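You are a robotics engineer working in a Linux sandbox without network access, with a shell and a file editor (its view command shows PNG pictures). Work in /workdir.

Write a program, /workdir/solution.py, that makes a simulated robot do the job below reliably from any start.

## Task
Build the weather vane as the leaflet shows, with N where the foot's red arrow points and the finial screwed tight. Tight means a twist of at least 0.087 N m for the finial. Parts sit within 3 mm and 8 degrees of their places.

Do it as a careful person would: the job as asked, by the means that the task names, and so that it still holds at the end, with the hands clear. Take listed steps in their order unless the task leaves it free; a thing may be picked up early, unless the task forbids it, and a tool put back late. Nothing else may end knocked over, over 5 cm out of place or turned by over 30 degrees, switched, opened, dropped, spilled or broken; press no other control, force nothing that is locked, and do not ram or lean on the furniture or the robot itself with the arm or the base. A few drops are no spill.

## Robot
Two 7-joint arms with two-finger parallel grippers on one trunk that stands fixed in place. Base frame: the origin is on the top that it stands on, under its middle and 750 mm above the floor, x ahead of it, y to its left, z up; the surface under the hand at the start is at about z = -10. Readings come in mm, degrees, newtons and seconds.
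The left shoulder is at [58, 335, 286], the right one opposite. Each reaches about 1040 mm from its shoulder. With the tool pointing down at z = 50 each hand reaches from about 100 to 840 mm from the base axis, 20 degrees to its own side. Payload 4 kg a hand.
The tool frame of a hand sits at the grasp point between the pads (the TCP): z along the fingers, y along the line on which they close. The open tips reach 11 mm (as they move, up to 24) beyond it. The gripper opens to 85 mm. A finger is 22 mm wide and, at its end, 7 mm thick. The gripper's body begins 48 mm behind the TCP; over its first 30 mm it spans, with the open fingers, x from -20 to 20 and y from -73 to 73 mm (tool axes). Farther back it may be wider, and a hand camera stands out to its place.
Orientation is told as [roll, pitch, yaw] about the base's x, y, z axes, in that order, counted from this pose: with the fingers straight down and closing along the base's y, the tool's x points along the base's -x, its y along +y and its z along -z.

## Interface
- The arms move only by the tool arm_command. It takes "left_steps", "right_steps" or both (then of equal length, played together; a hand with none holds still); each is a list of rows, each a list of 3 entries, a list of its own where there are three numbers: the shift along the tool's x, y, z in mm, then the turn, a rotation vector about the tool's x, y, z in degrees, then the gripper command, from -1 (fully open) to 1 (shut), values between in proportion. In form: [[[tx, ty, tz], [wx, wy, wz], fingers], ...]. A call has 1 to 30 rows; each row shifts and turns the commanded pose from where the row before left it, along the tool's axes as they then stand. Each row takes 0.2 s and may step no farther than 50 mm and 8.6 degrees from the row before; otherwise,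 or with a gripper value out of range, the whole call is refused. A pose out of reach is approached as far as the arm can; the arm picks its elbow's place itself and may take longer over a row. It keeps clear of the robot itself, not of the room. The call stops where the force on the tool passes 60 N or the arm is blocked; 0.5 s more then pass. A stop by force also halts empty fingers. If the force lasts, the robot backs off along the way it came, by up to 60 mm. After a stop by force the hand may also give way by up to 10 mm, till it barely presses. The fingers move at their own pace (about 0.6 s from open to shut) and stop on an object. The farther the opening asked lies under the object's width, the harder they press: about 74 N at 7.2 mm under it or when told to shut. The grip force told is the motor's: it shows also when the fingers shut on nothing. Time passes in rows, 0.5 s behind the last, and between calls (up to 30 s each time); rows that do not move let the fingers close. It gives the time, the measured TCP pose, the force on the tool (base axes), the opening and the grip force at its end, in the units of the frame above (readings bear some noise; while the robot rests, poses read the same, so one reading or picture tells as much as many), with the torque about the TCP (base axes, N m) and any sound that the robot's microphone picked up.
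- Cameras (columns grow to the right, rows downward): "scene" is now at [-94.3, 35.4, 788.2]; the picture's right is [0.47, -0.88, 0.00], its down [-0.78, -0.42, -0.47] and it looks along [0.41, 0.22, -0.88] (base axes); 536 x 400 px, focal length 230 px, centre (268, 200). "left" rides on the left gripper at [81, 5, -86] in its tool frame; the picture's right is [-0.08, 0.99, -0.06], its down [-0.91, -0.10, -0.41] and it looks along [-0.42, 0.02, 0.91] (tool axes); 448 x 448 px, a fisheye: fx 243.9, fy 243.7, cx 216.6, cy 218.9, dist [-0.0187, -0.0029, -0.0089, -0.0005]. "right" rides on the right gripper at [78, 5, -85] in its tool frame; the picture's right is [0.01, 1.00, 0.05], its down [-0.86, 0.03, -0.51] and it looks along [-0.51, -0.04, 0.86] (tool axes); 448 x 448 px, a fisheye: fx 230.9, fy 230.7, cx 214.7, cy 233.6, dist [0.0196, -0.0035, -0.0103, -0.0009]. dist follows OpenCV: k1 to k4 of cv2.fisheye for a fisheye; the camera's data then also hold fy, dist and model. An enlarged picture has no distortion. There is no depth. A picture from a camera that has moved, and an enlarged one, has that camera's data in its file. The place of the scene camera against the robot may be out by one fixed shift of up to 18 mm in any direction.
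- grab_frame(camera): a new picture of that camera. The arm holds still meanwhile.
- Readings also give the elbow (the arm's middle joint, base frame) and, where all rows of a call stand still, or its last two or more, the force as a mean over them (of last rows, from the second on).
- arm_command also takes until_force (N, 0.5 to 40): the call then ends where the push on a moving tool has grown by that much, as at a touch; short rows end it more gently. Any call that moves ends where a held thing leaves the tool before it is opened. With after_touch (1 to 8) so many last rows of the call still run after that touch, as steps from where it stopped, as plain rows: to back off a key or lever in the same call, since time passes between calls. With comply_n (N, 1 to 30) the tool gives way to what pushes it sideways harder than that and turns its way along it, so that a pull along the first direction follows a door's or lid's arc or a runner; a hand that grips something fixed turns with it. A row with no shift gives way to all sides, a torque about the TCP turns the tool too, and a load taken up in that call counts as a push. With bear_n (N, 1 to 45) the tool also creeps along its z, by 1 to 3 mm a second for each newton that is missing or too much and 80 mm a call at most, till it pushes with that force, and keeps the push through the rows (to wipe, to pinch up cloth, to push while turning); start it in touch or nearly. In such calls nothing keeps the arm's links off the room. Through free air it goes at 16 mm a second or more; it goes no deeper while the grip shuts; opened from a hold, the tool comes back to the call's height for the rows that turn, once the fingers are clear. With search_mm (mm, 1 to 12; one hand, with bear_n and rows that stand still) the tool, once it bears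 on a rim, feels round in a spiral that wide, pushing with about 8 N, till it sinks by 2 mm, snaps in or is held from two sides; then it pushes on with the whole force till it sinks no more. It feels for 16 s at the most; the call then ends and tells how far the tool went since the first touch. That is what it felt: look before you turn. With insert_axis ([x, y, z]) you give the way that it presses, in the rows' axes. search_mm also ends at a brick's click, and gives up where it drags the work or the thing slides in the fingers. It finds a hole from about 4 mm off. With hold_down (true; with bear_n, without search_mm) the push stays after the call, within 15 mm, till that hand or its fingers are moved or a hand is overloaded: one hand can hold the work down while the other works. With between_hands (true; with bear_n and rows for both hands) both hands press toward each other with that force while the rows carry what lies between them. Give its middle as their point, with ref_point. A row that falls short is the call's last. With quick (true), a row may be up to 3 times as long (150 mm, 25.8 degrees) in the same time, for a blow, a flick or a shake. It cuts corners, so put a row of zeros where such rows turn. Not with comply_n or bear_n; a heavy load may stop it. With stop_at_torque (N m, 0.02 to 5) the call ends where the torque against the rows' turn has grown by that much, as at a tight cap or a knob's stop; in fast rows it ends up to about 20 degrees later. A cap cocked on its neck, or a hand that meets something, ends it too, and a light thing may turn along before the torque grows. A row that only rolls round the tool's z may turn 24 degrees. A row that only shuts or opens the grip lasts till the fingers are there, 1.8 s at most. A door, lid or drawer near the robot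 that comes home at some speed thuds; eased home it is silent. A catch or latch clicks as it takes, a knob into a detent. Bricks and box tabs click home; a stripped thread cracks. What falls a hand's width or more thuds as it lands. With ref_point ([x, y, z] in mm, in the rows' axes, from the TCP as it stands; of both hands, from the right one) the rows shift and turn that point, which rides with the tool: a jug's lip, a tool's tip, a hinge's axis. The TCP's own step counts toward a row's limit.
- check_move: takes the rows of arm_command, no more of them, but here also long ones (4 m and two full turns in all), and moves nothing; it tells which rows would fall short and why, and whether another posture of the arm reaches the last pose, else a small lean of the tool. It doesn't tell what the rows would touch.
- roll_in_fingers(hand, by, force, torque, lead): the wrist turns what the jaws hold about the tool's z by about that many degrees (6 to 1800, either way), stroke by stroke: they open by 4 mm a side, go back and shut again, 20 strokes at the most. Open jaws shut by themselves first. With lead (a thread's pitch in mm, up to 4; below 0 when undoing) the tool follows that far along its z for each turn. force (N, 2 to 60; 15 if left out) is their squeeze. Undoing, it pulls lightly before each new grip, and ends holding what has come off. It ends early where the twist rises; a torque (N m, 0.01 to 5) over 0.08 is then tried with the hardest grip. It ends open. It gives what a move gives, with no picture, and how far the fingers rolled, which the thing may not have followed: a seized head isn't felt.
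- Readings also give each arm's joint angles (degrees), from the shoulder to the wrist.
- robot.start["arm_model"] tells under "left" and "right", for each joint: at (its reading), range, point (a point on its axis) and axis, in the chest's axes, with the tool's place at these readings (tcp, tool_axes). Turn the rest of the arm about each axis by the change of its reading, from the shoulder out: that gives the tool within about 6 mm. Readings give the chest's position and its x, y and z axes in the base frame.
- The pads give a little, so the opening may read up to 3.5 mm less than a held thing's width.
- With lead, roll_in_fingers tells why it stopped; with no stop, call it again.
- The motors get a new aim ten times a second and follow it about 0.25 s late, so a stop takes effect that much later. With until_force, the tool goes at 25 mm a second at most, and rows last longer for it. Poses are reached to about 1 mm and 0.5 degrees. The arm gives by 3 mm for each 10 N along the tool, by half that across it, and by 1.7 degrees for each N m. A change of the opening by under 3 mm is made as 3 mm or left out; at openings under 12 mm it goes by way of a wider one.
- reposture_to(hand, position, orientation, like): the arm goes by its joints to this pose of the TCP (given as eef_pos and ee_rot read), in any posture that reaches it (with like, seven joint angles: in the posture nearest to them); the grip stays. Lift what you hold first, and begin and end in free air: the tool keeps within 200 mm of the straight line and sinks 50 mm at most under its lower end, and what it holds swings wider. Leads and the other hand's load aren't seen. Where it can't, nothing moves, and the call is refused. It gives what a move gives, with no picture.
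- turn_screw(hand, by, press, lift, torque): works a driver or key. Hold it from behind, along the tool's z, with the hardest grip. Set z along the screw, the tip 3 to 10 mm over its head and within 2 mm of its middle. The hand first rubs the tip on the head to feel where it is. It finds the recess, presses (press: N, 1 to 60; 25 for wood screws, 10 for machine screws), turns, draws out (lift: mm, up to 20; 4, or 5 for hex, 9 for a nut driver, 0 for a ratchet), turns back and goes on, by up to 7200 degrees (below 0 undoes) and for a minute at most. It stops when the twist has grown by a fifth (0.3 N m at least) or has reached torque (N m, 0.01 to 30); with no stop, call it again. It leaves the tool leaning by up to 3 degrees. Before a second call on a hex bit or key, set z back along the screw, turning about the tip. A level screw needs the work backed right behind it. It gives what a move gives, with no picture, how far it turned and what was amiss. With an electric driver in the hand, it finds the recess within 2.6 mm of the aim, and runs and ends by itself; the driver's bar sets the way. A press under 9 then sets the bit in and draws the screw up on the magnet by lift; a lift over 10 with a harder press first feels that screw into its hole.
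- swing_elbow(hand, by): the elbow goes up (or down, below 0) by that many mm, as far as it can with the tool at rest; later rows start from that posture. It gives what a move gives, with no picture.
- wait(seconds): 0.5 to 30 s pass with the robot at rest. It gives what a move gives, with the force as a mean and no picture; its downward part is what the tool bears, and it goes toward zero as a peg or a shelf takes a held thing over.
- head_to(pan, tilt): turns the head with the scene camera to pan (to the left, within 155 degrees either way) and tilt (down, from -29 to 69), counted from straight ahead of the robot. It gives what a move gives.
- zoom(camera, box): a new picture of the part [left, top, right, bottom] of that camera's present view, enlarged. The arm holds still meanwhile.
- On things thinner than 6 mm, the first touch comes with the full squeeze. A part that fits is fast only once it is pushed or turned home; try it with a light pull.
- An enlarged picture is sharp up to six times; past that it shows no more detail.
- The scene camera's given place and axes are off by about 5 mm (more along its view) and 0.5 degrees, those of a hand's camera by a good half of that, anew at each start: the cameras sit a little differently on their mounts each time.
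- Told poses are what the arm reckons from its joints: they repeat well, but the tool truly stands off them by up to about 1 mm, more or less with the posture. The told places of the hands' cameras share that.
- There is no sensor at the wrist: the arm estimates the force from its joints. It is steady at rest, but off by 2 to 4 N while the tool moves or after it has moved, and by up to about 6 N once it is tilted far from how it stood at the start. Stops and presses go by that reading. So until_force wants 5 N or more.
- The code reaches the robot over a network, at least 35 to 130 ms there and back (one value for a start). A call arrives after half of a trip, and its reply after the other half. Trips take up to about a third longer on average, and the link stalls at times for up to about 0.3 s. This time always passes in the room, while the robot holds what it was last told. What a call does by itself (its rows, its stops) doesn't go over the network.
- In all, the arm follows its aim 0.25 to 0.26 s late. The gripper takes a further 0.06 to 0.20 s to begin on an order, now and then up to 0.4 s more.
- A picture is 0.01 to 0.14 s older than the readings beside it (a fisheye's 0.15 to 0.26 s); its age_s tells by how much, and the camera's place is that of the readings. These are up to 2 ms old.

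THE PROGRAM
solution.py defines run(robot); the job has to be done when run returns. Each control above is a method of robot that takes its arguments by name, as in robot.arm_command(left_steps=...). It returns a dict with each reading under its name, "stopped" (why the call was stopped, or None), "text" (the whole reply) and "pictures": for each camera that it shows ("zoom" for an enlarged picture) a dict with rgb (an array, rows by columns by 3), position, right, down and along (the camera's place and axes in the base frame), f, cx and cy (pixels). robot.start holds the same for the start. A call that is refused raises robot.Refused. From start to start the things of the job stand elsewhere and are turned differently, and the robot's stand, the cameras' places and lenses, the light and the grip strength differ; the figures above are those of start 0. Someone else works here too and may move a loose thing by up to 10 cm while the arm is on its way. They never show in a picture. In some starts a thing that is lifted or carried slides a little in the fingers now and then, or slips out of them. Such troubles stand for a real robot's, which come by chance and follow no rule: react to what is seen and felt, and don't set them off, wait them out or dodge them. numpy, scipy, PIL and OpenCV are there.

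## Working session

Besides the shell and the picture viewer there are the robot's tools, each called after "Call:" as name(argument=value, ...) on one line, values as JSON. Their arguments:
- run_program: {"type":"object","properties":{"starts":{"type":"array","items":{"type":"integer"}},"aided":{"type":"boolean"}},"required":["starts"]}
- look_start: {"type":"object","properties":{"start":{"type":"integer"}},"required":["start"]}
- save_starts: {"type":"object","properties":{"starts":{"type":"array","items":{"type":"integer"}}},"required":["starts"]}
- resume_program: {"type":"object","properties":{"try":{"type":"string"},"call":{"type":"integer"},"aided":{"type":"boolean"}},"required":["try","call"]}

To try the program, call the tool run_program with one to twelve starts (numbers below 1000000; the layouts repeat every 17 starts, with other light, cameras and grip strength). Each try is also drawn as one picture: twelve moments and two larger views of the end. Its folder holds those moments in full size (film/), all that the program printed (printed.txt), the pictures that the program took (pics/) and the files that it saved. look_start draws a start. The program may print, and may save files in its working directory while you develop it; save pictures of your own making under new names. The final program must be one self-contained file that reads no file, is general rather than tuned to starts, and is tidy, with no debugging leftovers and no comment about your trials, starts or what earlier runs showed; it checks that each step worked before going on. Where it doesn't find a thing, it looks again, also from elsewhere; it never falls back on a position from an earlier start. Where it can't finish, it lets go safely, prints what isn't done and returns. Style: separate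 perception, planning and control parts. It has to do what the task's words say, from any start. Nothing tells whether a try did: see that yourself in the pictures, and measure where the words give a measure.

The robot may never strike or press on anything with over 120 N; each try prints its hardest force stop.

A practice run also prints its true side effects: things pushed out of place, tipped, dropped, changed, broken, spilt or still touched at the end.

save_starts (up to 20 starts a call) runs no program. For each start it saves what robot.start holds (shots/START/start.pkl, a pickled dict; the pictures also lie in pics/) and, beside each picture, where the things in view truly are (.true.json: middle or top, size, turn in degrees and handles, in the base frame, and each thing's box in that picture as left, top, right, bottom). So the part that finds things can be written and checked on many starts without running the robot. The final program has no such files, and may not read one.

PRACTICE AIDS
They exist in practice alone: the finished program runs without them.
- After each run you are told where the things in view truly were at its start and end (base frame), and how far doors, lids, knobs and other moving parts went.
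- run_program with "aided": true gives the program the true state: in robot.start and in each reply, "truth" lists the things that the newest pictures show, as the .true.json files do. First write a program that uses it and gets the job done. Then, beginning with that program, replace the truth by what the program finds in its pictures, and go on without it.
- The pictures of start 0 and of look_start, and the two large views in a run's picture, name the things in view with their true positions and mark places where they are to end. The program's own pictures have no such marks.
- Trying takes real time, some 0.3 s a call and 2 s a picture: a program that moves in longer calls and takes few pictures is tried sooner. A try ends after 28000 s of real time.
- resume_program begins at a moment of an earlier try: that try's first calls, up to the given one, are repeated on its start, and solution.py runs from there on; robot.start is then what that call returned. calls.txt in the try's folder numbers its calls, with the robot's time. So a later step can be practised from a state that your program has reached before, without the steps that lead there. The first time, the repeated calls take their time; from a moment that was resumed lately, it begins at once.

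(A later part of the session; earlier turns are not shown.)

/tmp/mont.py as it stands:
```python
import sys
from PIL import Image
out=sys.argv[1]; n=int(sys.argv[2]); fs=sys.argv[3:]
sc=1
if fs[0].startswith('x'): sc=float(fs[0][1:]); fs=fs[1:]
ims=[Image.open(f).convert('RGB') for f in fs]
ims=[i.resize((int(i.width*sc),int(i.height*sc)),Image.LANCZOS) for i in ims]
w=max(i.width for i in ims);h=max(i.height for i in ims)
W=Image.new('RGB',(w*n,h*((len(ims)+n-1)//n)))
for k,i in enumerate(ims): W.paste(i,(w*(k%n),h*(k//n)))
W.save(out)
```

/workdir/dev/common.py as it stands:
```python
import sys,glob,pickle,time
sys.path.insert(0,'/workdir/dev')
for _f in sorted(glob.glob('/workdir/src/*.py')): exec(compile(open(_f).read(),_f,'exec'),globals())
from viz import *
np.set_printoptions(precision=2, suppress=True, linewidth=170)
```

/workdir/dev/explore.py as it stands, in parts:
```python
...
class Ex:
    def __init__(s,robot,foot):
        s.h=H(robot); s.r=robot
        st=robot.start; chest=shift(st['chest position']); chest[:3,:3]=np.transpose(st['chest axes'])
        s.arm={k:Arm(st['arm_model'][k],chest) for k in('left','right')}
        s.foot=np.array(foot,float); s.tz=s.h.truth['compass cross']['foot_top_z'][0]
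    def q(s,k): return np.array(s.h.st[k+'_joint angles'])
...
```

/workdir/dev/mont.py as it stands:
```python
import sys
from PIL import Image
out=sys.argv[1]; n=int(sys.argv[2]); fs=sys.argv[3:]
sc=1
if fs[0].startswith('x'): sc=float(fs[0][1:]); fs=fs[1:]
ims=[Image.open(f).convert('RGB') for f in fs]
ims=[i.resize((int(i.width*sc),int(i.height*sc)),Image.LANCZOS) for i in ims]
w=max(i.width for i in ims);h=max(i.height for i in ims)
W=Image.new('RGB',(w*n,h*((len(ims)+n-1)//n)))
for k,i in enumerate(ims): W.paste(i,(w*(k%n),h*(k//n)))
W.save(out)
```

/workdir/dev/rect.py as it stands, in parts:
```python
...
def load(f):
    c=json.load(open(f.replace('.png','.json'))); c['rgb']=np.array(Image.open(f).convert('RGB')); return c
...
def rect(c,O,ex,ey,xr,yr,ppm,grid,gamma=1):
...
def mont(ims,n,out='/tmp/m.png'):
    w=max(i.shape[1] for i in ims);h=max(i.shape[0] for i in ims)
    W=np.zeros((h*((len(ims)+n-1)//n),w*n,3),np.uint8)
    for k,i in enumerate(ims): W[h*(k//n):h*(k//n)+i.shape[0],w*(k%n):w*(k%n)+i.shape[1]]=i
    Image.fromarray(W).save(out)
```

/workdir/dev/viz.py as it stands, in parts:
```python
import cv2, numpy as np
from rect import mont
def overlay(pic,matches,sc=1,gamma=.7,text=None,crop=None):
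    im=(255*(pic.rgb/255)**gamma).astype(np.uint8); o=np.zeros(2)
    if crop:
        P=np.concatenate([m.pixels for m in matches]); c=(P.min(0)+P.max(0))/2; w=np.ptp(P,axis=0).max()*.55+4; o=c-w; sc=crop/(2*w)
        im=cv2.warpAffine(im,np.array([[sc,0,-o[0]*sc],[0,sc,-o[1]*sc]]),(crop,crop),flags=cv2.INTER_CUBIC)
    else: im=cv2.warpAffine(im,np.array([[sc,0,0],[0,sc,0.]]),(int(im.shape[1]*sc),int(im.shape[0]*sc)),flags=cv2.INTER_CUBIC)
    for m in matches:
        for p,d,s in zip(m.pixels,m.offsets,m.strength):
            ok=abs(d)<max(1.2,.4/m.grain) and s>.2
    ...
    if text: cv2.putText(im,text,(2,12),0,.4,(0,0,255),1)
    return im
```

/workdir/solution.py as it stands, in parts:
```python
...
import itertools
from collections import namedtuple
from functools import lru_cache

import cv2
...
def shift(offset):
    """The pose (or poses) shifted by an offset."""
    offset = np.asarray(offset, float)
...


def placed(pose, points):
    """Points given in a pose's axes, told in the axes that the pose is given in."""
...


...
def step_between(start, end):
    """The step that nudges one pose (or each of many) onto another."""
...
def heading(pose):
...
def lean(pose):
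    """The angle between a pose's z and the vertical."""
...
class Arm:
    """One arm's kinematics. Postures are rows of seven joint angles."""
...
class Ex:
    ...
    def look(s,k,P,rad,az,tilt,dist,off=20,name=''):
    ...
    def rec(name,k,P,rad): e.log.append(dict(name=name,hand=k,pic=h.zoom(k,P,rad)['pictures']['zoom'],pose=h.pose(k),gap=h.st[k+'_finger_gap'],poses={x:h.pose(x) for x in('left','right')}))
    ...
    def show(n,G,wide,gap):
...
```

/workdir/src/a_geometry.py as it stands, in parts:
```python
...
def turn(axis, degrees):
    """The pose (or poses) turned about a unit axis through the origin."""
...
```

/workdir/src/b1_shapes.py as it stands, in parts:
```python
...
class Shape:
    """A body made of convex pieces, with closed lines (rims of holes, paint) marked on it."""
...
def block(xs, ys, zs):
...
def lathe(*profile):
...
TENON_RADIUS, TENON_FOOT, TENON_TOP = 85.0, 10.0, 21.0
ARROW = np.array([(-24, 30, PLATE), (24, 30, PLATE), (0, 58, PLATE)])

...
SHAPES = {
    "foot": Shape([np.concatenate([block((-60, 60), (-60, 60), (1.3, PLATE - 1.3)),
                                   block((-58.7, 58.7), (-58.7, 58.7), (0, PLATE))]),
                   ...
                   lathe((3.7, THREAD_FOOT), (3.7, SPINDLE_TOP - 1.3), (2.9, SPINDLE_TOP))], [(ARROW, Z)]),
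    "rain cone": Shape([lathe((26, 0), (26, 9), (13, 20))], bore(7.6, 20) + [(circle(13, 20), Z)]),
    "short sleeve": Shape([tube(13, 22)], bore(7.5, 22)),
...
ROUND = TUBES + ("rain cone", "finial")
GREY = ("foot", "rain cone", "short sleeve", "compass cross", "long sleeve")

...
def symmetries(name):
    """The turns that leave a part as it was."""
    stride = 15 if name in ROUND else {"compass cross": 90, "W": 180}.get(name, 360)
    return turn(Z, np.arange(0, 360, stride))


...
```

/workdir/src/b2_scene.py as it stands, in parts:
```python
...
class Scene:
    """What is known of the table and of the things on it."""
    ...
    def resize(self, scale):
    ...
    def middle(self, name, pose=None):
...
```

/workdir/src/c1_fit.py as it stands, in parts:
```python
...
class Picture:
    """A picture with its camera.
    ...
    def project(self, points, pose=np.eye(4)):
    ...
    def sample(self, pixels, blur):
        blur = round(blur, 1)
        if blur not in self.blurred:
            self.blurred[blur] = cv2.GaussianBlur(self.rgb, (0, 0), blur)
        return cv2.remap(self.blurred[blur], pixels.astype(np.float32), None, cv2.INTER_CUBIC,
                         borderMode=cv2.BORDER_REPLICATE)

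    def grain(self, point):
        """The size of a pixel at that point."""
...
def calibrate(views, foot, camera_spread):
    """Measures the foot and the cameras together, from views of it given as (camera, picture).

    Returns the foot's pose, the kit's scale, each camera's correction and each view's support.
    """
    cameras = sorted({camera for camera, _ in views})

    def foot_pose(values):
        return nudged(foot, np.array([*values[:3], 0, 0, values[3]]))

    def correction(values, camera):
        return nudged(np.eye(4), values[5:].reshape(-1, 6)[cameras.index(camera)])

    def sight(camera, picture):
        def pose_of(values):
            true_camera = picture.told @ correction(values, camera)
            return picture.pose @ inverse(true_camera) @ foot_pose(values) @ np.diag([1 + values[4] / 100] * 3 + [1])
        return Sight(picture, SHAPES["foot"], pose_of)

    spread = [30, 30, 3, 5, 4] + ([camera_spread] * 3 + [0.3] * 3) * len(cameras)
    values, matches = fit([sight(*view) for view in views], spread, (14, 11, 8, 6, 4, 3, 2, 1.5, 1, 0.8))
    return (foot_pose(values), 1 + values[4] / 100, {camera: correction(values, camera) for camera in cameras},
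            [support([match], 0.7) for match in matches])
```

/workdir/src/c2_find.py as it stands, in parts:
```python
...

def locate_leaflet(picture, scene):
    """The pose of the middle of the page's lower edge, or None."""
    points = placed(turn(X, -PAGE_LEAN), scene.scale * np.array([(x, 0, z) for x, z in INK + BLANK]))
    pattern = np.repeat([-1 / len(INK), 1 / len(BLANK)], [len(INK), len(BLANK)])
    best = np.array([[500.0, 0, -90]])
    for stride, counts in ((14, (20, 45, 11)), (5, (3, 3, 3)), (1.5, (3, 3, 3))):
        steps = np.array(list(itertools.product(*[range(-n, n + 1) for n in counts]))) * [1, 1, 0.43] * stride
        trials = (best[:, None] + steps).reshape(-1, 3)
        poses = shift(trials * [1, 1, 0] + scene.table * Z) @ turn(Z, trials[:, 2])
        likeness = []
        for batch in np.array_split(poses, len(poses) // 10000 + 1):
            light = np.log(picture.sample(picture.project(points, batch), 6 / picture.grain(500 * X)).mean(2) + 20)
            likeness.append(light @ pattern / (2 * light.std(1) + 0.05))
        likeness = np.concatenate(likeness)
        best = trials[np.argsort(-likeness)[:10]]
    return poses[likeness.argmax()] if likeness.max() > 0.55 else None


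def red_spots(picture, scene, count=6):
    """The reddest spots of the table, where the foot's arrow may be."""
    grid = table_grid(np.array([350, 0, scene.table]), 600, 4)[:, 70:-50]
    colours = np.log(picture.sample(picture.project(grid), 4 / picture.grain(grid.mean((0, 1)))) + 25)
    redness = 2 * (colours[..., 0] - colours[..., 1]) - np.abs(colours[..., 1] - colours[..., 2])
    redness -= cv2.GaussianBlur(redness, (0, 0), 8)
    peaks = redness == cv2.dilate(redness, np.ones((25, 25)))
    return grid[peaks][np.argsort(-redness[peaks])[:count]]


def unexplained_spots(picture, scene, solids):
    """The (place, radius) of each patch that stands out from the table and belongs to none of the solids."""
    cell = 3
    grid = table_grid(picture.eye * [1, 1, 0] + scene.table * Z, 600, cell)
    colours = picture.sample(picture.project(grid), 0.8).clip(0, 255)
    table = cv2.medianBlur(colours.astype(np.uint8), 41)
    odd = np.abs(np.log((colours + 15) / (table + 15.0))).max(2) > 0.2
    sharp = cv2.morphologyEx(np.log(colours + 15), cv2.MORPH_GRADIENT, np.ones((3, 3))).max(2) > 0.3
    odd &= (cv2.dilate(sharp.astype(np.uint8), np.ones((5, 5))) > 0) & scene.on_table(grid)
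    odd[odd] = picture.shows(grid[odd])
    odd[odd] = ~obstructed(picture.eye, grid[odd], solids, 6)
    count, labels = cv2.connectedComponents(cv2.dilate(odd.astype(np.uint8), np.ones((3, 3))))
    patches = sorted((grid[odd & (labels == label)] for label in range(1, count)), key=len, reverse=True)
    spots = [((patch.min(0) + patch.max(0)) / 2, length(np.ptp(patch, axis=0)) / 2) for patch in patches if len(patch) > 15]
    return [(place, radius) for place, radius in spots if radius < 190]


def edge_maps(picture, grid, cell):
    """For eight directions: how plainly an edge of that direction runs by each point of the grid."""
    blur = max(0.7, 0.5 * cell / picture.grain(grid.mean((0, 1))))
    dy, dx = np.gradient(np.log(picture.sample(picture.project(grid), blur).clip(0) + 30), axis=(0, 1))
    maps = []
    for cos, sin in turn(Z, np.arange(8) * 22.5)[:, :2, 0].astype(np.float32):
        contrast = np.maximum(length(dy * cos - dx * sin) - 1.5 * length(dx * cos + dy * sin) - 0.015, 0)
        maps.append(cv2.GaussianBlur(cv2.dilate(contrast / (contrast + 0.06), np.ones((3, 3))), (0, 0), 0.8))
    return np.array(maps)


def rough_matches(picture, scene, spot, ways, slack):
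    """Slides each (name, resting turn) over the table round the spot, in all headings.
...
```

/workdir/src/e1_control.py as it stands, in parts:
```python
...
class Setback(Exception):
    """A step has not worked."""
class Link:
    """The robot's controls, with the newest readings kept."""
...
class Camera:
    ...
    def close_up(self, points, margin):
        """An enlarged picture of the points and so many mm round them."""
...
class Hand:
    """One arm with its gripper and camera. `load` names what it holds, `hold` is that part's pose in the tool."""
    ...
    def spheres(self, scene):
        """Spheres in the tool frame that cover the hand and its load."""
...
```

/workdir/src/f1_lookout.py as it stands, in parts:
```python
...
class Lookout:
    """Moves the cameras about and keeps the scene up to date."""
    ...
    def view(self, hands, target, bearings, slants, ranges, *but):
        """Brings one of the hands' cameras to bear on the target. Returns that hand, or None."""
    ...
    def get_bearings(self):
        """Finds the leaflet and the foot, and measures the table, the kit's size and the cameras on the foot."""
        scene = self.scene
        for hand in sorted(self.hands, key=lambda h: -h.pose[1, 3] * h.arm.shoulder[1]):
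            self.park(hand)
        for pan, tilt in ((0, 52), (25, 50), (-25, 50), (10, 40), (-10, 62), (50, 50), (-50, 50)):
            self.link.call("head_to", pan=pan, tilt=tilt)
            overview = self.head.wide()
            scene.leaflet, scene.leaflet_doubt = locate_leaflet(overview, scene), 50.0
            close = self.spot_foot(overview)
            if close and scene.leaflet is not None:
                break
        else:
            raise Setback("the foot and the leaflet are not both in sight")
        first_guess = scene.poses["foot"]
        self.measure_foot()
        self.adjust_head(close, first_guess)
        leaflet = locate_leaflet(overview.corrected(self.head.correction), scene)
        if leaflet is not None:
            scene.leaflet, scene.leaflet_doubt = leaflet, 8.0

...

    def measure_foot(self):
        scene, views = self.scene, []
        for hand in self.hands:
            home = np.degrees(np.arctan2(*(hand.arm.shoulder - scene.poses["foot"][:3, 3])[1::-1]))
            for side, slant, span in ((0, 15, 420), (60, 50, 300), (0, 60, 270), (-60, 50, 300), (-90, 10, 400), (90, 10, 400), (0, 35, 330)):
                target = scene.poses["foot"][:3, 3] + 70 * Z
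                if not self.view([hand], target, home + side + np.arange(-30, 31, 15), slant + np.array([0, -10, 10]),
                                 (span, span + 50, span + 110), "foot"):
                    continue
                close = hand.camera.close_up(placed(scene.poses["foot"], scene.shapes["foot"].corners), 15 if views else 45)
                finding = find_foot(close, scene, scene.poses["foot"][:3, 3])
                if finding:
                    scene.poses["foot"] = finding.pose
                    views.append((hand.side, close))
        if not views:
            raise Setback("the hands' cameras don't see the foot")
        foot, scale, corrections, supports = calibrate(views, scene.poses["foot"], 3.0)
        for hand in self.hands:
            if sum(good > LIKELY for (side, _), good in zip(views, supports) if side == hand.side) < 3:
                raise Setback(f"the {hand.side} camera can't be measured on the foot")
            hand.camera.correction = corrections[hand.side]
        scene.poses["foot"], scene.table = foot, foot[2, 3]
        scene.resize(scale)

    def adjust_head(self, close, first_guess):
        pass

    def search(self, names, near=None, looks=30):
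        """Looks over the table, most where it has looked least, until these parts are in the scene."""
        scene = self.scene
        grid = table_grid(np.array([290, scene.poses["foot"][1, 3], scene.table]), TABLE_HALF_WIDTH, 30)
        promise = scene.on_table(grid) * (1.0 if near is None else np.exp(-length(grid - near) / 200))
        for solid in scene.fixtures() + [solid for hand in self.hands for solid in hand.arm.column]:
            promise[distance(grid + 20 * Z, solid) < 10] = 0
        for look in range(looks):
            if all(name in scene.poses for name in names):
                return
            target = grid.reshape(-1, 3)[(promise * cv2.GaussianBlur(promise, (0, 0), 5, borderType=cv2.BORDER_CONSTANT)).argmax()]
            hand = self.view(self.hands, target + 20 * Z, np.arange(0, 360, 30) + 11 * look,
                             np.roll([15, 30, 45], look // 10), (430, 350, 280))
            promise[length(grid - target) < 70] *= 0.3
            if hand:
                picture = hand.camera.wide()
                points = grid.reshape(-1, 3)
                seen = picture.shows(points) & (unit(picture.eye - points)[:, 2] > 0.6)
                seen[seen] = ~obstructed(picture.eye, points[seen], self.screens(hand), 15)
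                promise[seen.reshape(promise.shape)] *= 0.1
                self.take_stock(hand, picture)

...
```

```bash
cd /workdir && cat > dev/ed.py <<'E'
def sub(f,a,b,n=1):
    f='/workdir/src/'+f if '/' not in f else f
    import glob; f=glob.glob(f+'*')[0]
    s=open(f).read(); assert s.count(a)>=1 and (n==0 or s.count(a)==n),(f,s.count(a),a); open(f,'w').write(s.replace(a,b))
def cut(f,a,b,new=''):
    import glob; f=glob.glob('/workdir/src/'+f+'*')[0]
    s=open(f).read(); i=s.index(a); j=s.index(b,i+1) if b else len(s); open(f,'w').write(s[:i]+new+s[j:])
def add(f,new):
    import glob; f=glob.glob('/workdir/src/'+f+'*')[0]; open(f,'a').write(new)
E
python3 - <<'E'
import sys; sys.path.insert(0,'/workdir/dev')
from ed import *
sub('a_','from collections import namedtuple\n','from collections import namedtuple\nfrom contextlib import suppress\n')
cut('b1','    "foot": Shape(','    "rain cone"','''    "plate": Shape([FOOT_PLATE]),
    "foot": Shape([FOOT_PLATE, block((-5, 5), (-5, 5), (PLATE, SQUARE_TOP)), lathe((4, SQUARE_TOP), (4, THREAD_FOOT)),
                   lathe((3.7, THREAD_FOOT), (3.7, SPINDLE_TOP - 1.3), (2.9, SPINDLE_TOP))], [(ARROW, Z)]),
''')
sub('b1','ARROW = np','FOOT_PLATE = np.concatenate([block((-60, 60), (-60, 60), (1.3, PLATE - 1.3)), block((-58.7, 58.7), (-58.7, 58.7), (0, PLATE))])\nARROW = np')
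sub('b1','{"compass cross": 90, "W": 180}','{"plate": 90, "compass cross": 90, "W": 180}')
sub('b1','GREY = ("foot", ','GREY = (')
sub('c1','[0.3] * 3','[camera_spread / 10] * 3')
sub('c2','def locate_leaflet(picture, scene):\n    """The pose of the middle of the page\'s lower edge, or None."""','def locate_leaflet(picture, scene, eye):\n    """The pose of the middle of the page\'s lower edge, or None; `eye` is where the camera truly was."""')
sub('c2','            light = np.log(picture.sample(picture.project(points, batch), 6','            pixels = picture.project(points, shift(picture.eye - eye) @ batch)\n            light = np.log(picture.sample(pixels, 6')
sub('c2','''    colours = np.log(picture.sample(picture.project(grid), 4 / picture.grain(grid.mean((0, 1)))) + 25)
    redness = 2 * (colours[..., 0] - colours[..., 1]) - np.abs(colours[..., 1] - colours[..., 2])
    redness -= cv2.GaussianBlur(redness, (0, 0), 8)
    peaks = redness == cv2.dilate(redness, np.ones((25, 25)))
    return grid[peaks][np.argsort(-redness[peaks])[:count]]
''','''    red = redness(picture, grid)
    red -= cv2.GaussianBlur(red, (0, 0), 8)
    peaks = red == cv2.dilate(red, np.ones((25, 25)))
    return grid[peaks][np.argsort(-red[peaks])[:count]]
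''')
sub('c2','def red_spots','''def redness(picture, grid):
    colours = np.log(picture.sample(picture.project(grid), 3 / picture.grain(grid.mean((0, 1)))) + 25)
    return 2 * (colours[..., 0] - colours[..., 1]) - np.abs(colours[..., 1] - colours[..., 2])


def red_spots''')
sub('c1','''        return cv2.remap(self.blurred[blur], pixels.astype(np.float32), None, cv2.INTER_CUBIC,
                         borderMode=cv2.BORDER_REPLICATE)''','''        return cv2.remap(self.blurred[blur], pixels.astype(np.float32), None, cv2.INTER_CUBIC,
                         borderMode=cv2.BORDER_REPLICATE).clip(0, 255)''')
sub('c2','.clip(0, 255)','');sub('c2','.clip(0)','',0)
add('c2','''def find_foot(picture, scene, spot):
    """The pose and the seeming scale of the foot near the spot, or None."""
    for _, _, pose in rough_matches(picture, scene, spot, [("plate", np.eye(4))], 35):
        quarters = pose @ symmetries("plate")
        red = redness(picture, placed(quarters, (ARROW + ARROW.mean(0)) / 2)).mean(1)
        if red.max() - np.median(red) > 0.3:
            pose, scale, _, supports = calibrate([("any", picture)], quarters[red.argmax()], 0)
            if supports[0] > 0.55:
                return pose, scale
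    return None


''')
cut('f1','            scene.leaflet, scene.leaflet_doubt = locate','    def measure_foot','''            scene.leaflet, scene.leaflet_doubt = locate_leaflet(overview, scene, overview.eye), 50.0
            sightings = (find_foot(self.head.close_up([spot, spot + 100 * Z], 130), scene, spot)
                         for spot in red_spots(overview, scene))
            sighting = next(filter(None, sightings), None)
            if sighting and scene.leaflet is not None:
                break
        else:
            raise Setback("the foot and the leaflet are not both in sight")
        seeming_pose, seeming_scale = sighting
        scene.poses["foot"] = seeming_pose
        self.measure_foot()
        eye = scene.poses["foot"][:3, 3] + (overview.eye - seeming_pose[:3, 3]) * scene.scale / seeming_scale
        leaflet = locate_leaflet(overview, scene, eye)
        if leaflet is not None:
            scene.leaflet, scene.leaflet_doubt = leaflet, 8.0

''')
sub('f1','''                finding = find_foot(close, scene, scene.poses["foot"][:3, 3])
                if finding:
                    scene.poses["foot"] = finding.pose
''','''                sighting = find_foot(close, scene, scene.poses["foot"][:3, 3])
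                if sighting:
                    scene.poses["foot"] = sighting[0]
''')
cut('f1','    def adjust_head','    def search')
E
cat > dev/trace.py <<'E'

# ---- development harness (not part of the final program)
import pickle as _pk, time as _tm, copy as _cp, traceback as _tb
np.set_printoptions(precision=1, suppress=True, linewidth=200)
_REC=[]; _N=[0]; _LINK=[None]; _LOG=[]; _T0=_tm.time(); _TRUTH={}
def _say(*a): _LOG.append(f"[{_N[0]} t{_LINK[0].readings['time']:.0f} r{_tm.time()-_T0:.0f}] "+' '.join(f'{x:.2f}' if isinstance(x,(float,np.floating)) else str(x) for x in a))
_call=Link.call
def _c(self,control,**k):
    _LINK[0]=self; _N[0]+=1
    try: r=_call(self,control,**k)
    except Setback as e: _say('REFUSED',e); raise
    for n,p in (r.get('pictures') or {}).items(): p['file']=f'{_N[0]:03d}_{n}.png'
    for t in r.get('truth') or []: _TRUTH[t['name']]=t
    if control in('arm_command','roll_in_fingers'):
        h=k.get('hand') or ('left' if 'left_steps' in k else 'right')
        _say('   ',control[:4],h[0],len(k.get(h+'_steps',[])),{a:b for a,b in k.items() if 'steps' not in a and a not in('hand','insert_axis','ref_point')},r[h+'_eef_pos'],'F',r[h+'_force'],'gap',r[h+'_finger_gap'],r[h+'_finger_force'],r['stopped'] or '',' | '.join(l for l in r['text'].split('\n') if not l.startswith(('time','left_','right_','chest','head'))))
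    elif r.get('stopped'): _say('   STOP',control,r['stopped'])
    return r
Link.call=_c
_pi=Picture.__init__
def _p(self,data,correction=np.eye(4),covers=()):
    _pi(self,data,correction,covers); self.meta=({k:v for k,v in data.items() if k!='rgb'},correction,covers); self.file=data.get('file')
Picture.__init__=_p
_si=Setback.__init__
def _s(self,*a): _si(self,*a); _say('SETBACK',*a)
Setback.__init__=_s
def _freeze(x):
    if isinstance(x,Picture): return {'PIC':_freeze(x.meta)}
    if isinstance(x,Shape): return {'SHAPE':(x.pieces,x.marks)}
    if isinstance(x,Scene): return {'SCENE':{k:_cp.deepcopy(v) for k,v in x.__dict__.items() if k!='shapes'}}
    if isinstance(x,Hand): return {'HAND':dict(side=x.side,posture=x.posture,other=x.other.posture,gap=x.gap,load=x.load,hold=x.hold,mount=x.camera.mount,pose=x.pose)}
    if hasattr(x,'_fields'): return {'NT':(type(x).__name__,[_freeze(v) for v in x])}
    if isinstance(x,(list,tuple)): return type(x)(_freeze(v) for v in x)
    return x
def _watch(name,show=None,keep=True,cls=None):
    f=getattr(cls,name,None) if cls else globals().get(name)
    if f is None: return
    def g(*a,**k):
        fa=(_freeze(a),{n:_freeze(v) for n,v in k.items()}) if keep and not _DEPTH[0] else None; t=_tm.time()
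        _DEPTH[0]+=keep
        try: r=f(*a,**k)
        finally: _DEPTH[0]-=keep
        if not _DEPTH[0]:
            if fa: _REC.append((name,fa,_freeze(r),_N[0]))
            if show: _say(f'{name}#{len(_REC)-1} {_tm.time()-t:.1f}s',*show(r,*a,**k))
        return r
    if cls: setattr(cls,name,g)
    else: globals()[name]=g
_DEPTH=[0]
_f=lambda r:(None,) if r is None else (r.name,r.pose[:3,3],'yaw',heading(r.pose),'lean',lean(r.pose),'sup',r.support,'shown',r.match.share_shown)
_watch('identify',lambda r,p,s,spot,*a,**k:(p.file,spot,*_f(r)))
_watch('unexplained_spots')
_watch('locate_leaflet',lambda r,*a:(None,) if r is None else (placed(r,np.array([[0,91*a[1].scale,0]]))[0],heading(r)))
_watch('find_foot',lambda r,p,*a:(p.file,None) if r is None else (p.file,r[0][:3,3],heading(r[0]),r[1]))
_watch('calibrate',lambda r,*a:(r[0][:3,3],heading(r[0]),'%.4f'%r[1],{k:step_between(np.eye(4),v).round(2).tolist() for k,v in r[2].items()},np.round(r[3],2).tolist()))
exec(_EXTRA)
_run=run
def run(robot):
    try: _run(robot)
    except Exception: _say('CRASH',_tb.format_exc()); print('CRASH',_tb.format_exc()[-600:])
    finally:
        open('log.txt','w').write('\n'.join(_LOG)+'\n'); _pk.dump((_REC,{k:v for k,v in robot.start.items() if k!='pictures'}),open('rec.pkl','wb'))
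        print('setbacks',sum('SETBACK' in l for l in _LOG),_LOG[-1][:24])
E
cat > dev/build.py <<'E'
"""build.py [final | test-file]: joins src into solution.py"""
import sys,glob,os
s=''.join(open(f).read() for f in sorted(glob.glob('/workdir/src/*.py'))).rstrip()+'\n'
if sys.argv[1:]!=['final']:
    for f in sys.argv[1:]: s+='\n'+open(f).read()
    x=open('/workdir/dev/extra.py').read() if os.path.exists('/workdir/dev/extra.py') else ''
    s+=open('/workdir/dev/trace.py').read().replace('exec(_EXTRA)',x)
compile(s,'solution.py','exec'); open('/workdir/solution.py','w').write(s); print(len(s.split('\n')),'lines')
E
cat > dev/t_survey.py <<'E'
def run(robot):
    link=Link(robot); hands=[Hand(link,'left'),Hand(link,'right')]; hands[0].other,hands[1].other=hands[::-1]
    scene=Scene(); look=Lookout(link,hands,scene)
    look.get_bearings(); _say('bearings done')
    look.search(list(STEPS),looks=14)
    for n,p in scene.poses.items(): _say('FOUND',n,scene.middle(n),heading(p),lean(p))
    _REC.append(('scene',(_freeze((scene,)),{}),None,_N[0]))
    print('missing',[n for n in STEPS if n not in scene.poses])
    if MASTVIEWS:
        for b,s,z in((0,60,60),(50,70,60),(100,70,60),(140,60,60),(-60,70,60),(-100,80,60),(-140,45,60),(-80,90,400),(0,90,400),(-80,100,700),(0,100,700)):
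            h=look.view(hands,np.array([100*np.cos(np.radians(b)),100*np.sin(np.radians(b)),z]),(b,b-10,b+10),(s,s-10,s-20),(200,150,260))
            if h:
                _REC.append(('mast',(_freeze((h.camera.close_up(np.array([-20.-z/6,0,z]),150),)),{}),None,_N[0]))
MASTVIEWS=1
E
cat > dev/extra.py <<'E'
_watch('view',lambda r,s,hands,target,*a:(target,r and (r.side,(r.pose@r.camera.mount)[:3,3],r.posture)),keep=False,cls=Lookout)
E
python3 dev/build.py dev/t_survey.py
```

```text
1286 lines
```

Call:
run_program(starts=[8])

```text
start 8: the program ran to its end; ended at 31 s after 31 calls; force stops 0; side effects: none; picture: runs/009_start8/film.png
truly, at the start (base frame, mm): rain cone middle [20.0, 672.0, 2.0], turned -152.0 degrees; short sleeve middle [267.0, 641.0, 3.0], turned -19.0 degrees; compass cross middle [375.0, 463.0, 5.0], turned -14.0 degrees; copper ball middle [370.0, 733.0, 7.0], turned -163.0 degrees; long sleeve middle [213.0, 619.0, 12.0], turned -132.0 degrees; bearing ring middle [233.0, 526.0, -4.0], turned 2.0 degrees; fish vane middle [265.0, -207.0, 15.0], turned 117.0 degrees; north letter middle [97.0, 248.0, 21.0], turned 111.0 degrees; east letter middle [85.0, -14.0, 21.0], turned 34.0 degrees; south letter middle [419.0, 41.0, 21.0], turned -88.0 degrees; west letter middle [42.0, 165.0, 21.0], turned 40.0 degrees; finial middle [333.0, 101.0, 2.0], turned 131.0 degrees; leaflet middle [603.0, 205.0, 132.0], turned -94.0 degrees
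truly, at the end (base frame, mm): rain cone middle [20.0, 672.0, 2.0], turned -152.0 degrees; short sleeve middle [267.0, 641.0, 3.0], turned -19.0 degrees; compass cross middle [375.0, 463.0, 5.0], turned -14.0 degrees; copper ball middle [370.0, 733.0, 7.0], turned -163.0 degrees; long sleeve middle [213.0, 619.0, 12.0], turned -132.0 degrees; bearing ring middle [233.0, 526.0, -4.0], turned 2.0 degrees; fish vane middle [265.0, -207.0, 15.0], turned 117.0 degrees; north letter middle [97.0, 248.0, 21.0], turned 111.0 degrees; east letter middle [85.0, -14.0, 21.0], turned 34.0 degrees; south letter middle [419.0, 41.0, 21.0], turned -88.0 degrees; west letter middle [42.0, 165.0, 21.0], turned 40.0 degrees; finial middle [333.0, 101.0, 2.0], turned 131.0 degrees
CRASH Traceback (most recent call last):
  File "solution.py", line 1281, in run
    try: _run(robot)
         ~~~~^^^^^^^
  File "solution.py", line 1211, in run
    look.get_bearings(); _say('bearings done')
    ~~~~~~~~~~~~~~~~~^^
  File "solution.py", line 1110, in get_bearings
    raise Setback("the foot and the leaflet are not both in sight")
<run_path>.Setback: the foot and the leaflet are not both in sight

setbacks 1 [31 t30 r27] CRASH Trace
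```

```bash
cd /workdir && head -30 runs/009_start8/log.txt; ls runs/009_start8/pics | head -20; head -8 runs/009_start8/calls.txt; python3 dev/mont.py /tmp/m.png 3 $(ls runs/009_start8/pics/*.png | sed -n 7,12p)
```

```text
[7 t17 r12] locate_leaflet#0 0.3s None
[8 t17 r12] find_foot#1 0.1s 008_zoom.png [251.4 289.9  -4.6] -90.16 1.05
[10 t19 r14] locate_leaflet#2 0.3s None
[11 t19 r14] find_foot#3 0.1s 011_zoom.png [247.2 281.2  -4.7] -90.02 1.04
[13 t21 r16] locate_leaflet#4 0.3s None
[14 t21 r16] find_foot#5 0.1s 014_zoom.png [257.5 296.5  -4.6] -90.19 1.05
[16 t23 r18] locate_leaflet#6 0.3s None
[17 t23 r18] find_foot#7 0.1s 017_zoom.png [246.7 285.7  -4.7] -90.31 1.05
[19 t25 r20] locate_leaflet#8 0.3s None
[20 t25 r20] find_foot#9 0.1s 020_zoom.png [256.6 292.7  -4.6] -90.27 1.05
[22 t27 r22] locate_leaflet#10 0.3s None
[23 t27 r23] find_foot#11 0.1s 023_zoom.png [247.4 273.1  -4.7] -89.97 1.04
[25 t30 r25] locate_leaflet#12 0.3s None
[26 t30 r25] find_foot#13 0.0s 026_zoom.png None
[27 t30 r26] find_foot#14 0.1s 027_zoom.png None
[28 t30 r26] find_foot#15 0.0s 028_zoom.png None
[29 t30 r27] find_foot#16 0.0s 029_zoom.png None
[30 t30 r27] find_foot#17 0.0s 030_zoom.png None
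[31 t30 r27] find_foot#18 0.1s 031_zoom.png None
[31 t30 r27] SETBACK the foot and the leaflet are not both in sight
[31 t30 r27] CRASH Traceback (most recent call last):
  File "solution.py", line 1281, in run
    try: _run(robot)
         ~~~~^^^^^^^
  File "solution.py", line 1211, in run
    look.get_bearings(); _say('bearings done')
    ~~~~~~~~~~~~~~~~~^^
  File "solution.py", line 1110, in get_bearings
    raise Setback("the foot and the leaflet are not both in sight")
<run_path>.Setback: the foot and the leaflet are not both in sight
000_left.json
000_left.png
000_right.json
000_right.png
000_scene.json
000_scene.png
001_left.json
001_left.png
002_right.json
002_right.png
003_scene.json
003_scene.png
009_scene.json
009_scene.png
010_zoom.json
010_zoom.png
012_scene.json
012_scene.png
013_zoom.json
013_zoom.png
1 0.0 s grab_frame
2 0.1 s grab_frame
3 0.1 s grab_frame
4 8.7 s reposture_to
5 16.1 s reposture_to
6 17.4 s head_to
7 17.4 s grab_frame
8 17.8 s zoom
```

View /tmp/m.png

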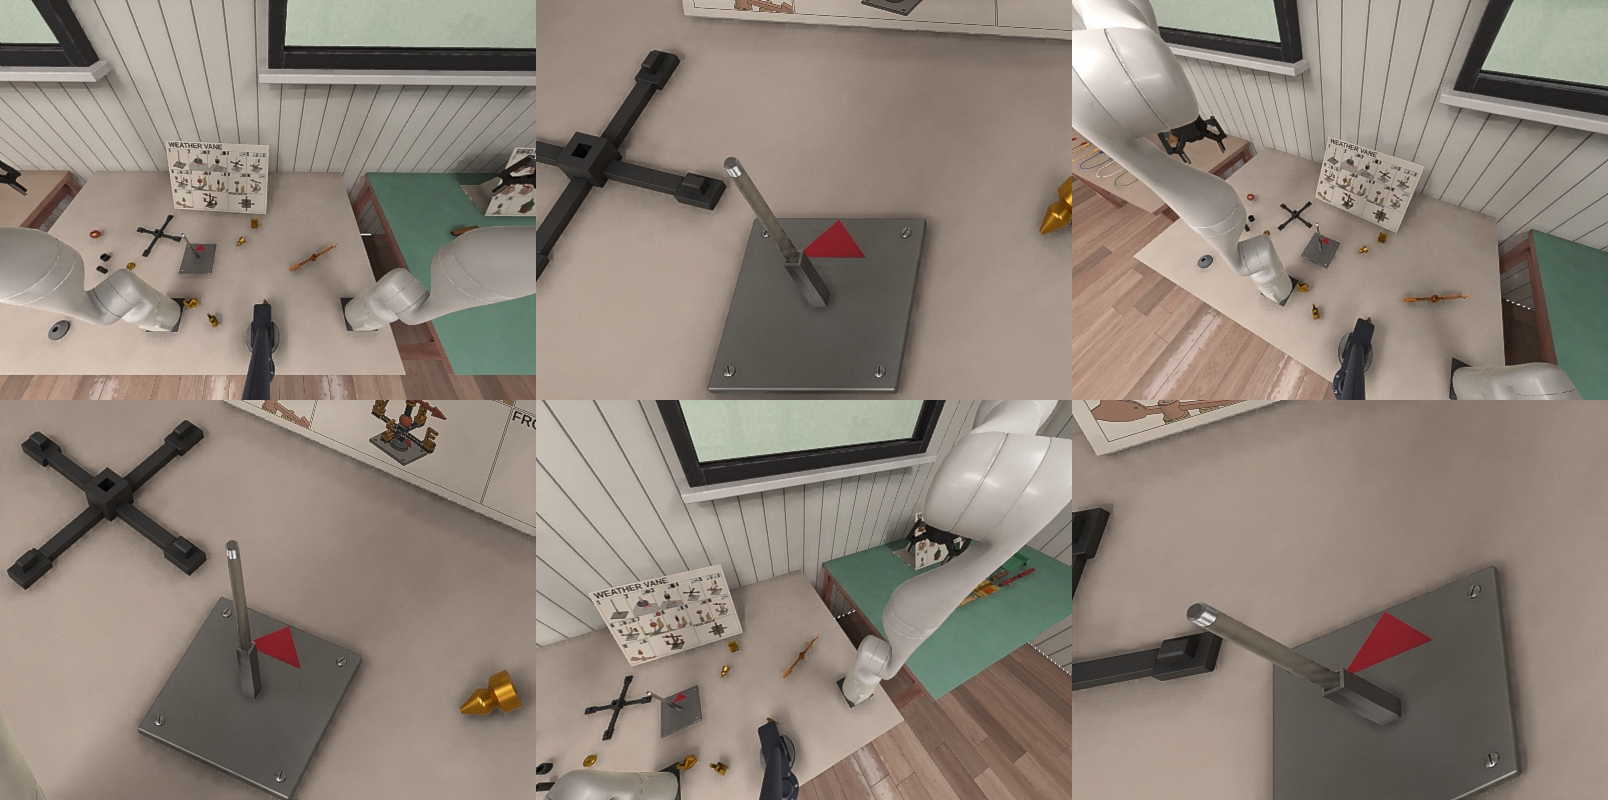

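```bash
cd /workdir && python3 - <<'E'
import sys; sys.path.insert(0,'/workdir/dev')
from ed import *
sub('/workdir/dev/trace.py',"p['file']=f'{_N[0]:03d}_{n}.png'","_NP[0]+=1; p['file']=f'p{_NP[0]}'")
sub('/workdir/dev/trace.py',"_N=[0];","_N=[0]; _NP=[-1];")
E
cat >> dev/common.py <<'E'
import os,json
from PIL import Image
class Run:
    def __init__(s,d):
        s.d=d if '/' in str(d) else sorted(glob.glob(f'/workdir/runs/{int(d):03d}_*'))[0]
        s.rec,s.start=pickle.load(open(s.d+'/rec.pkl','rb')); s.n=int(s.d.split('start')[1].split('_')[0])
        s.files=sorted((f for f in glob.glob(s.d+'/pics/*.png') if not os.path.basename(f).startswith('000_')),key=lambda f:int(os.path.basename(f).split('_')[0]))
    def rgb(s,p): return np.array(Image.open(s.files[int(str(p).lstrip('p'))]).convert('RGB'))
    def thaw(s,x):
        if isinstance(x,dict) and len(x)==1:
            (k,v),=x.items()
            if k=='PIC':
                d,c,cv=s.thaw(v); p=Picture(dict(d,rgb=s.rgb(d['file'])),c,cv); p.file=d['file']; return p
            if k=='SHAPE': return Shape(*v)
            if k=='SCENE':
                sc=Scene(); sc.__dict__.update(v); sc.poses=dict(sc.poses)
                if sc.scale not in _SH: sc.resize(sc.scale); _SH[sc.scale]=sc.shapes
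                sc.shapes=_SH[sc.scale]; return sc
            if k=='NT': return globals()[v[0]](*s.thaw(v[1]))
            if k=='HAND':
                hs=fake_hands(s.start); h=hs[v['side']=='right']; h.posture=v['posture']; h.other.posture=v['other']; h.gap=v['gap']; h.load=v['load']; h.hold=v['hold']; h.camera.mount=v['mount']; h.pose=v['pose']; return h
        if isinstance(x,(list,tuple)): return type(x)(s.thaw(v) for v in x)
        return x
    def get(s,i):
        n,(a,k),r,_=s.rec[i]; return s.thaw(a),{m:s.thaw(v) for m,v in k.items()},s.thaw(r)
    def all(s,name): return [i for i,r in enumerate(s.rec) if r[0]==name]
_SH={}
def fake_hands(st):
    from types import SimpleNamespace as NS
    hs=[]
    for side in('left','right'):
        h=NS(side=side,arm=Arm(st['arm_model'][side],shift(st['chest position'])),posture=REST.copy(),gap=85,load=None,hold=None,camera=NS(mount=shift((80,5,-85))))
        h.spheres=Hand.spheres.__get__(h); hs.append(h)
    hs[0].other,hs[1].other=hs[::-1]; return hs
LAY=pickle.load(open('/workdir/dev/layouts.pkl','rb'))
E
cat > /tmp/t.py <<'E'
import sys; sys.path.insert(0,'/workdir/dev')
from common import *
from rect import *
ims=[]
for k in range(17):
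    t=LAY[k].get('leaflet')
    if not t: continue
    kk=LAY[k]['fish vane']['size'][0]/222
    print(k,t['size'],np.array(t['size'])/kk)
    for s in (k,k+17):
        c=pickle.load(open(f'shots/{s}/start.pkl','rb'))['pictures']['scene']
        if s==8: c=load('runs/009_start8/pics/009_scene.png')
        G=shift(t['centre'][:2]+[t['foot_top_z'][0]])@turn(Z,t['yaw'])@shift((0,-t['size'][1]/2,0))@turn(X,-30)
        im=rect(c,G[:3,3],G[:3,0]*kk,G[:3,2]*kk,(-230,230),(-20,330),.7,0); cv2.putText(im,str(s),(2,14),0,.5,(0,0,255)); ims.append(im)
mont(ims,6)
E
python3 /tmp/t.py
```

```text
0 [410.0, 188.0, 259.0] [392.33 179.9  247.84]
1 [421.0, 193.0, 266.0] [396.03 181.55 250.22]
3 [431.0, 198.0, 272.0] [429.07 197.11 270.78]
4 [406.0, 186.0, 256.0] [381.92 174.97 240.81]
5 [425.0, 195.0, 268.0] [398.1  182.66 251.04]
6 [426.0, 195.0, 269.0] [400.73 183.43 253.04]
7 [436.0, 200.0, 276.0] [422.67 193.89 267.56]
8 [447.0, 205.0, 282.0] [422.27 193.66 266.4 ]
9 [406.0, 186.0, 257.0] [413.45 189.41 261.72]
10 [428.0, 196.0, 270.0] [435.85 199.6  274.95]
12 [391.0, 179.0, 247.0] [369.37 169.1  233.34]
13 [437.0, 201.0, 276.0] [419.97 193.17 265.25]
15 [418.0, 192.0, 264.0] [401.71 184.52 253.71]
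16 [394.0, 180.0, 249.0] [385.32 176.04 243.52]
```

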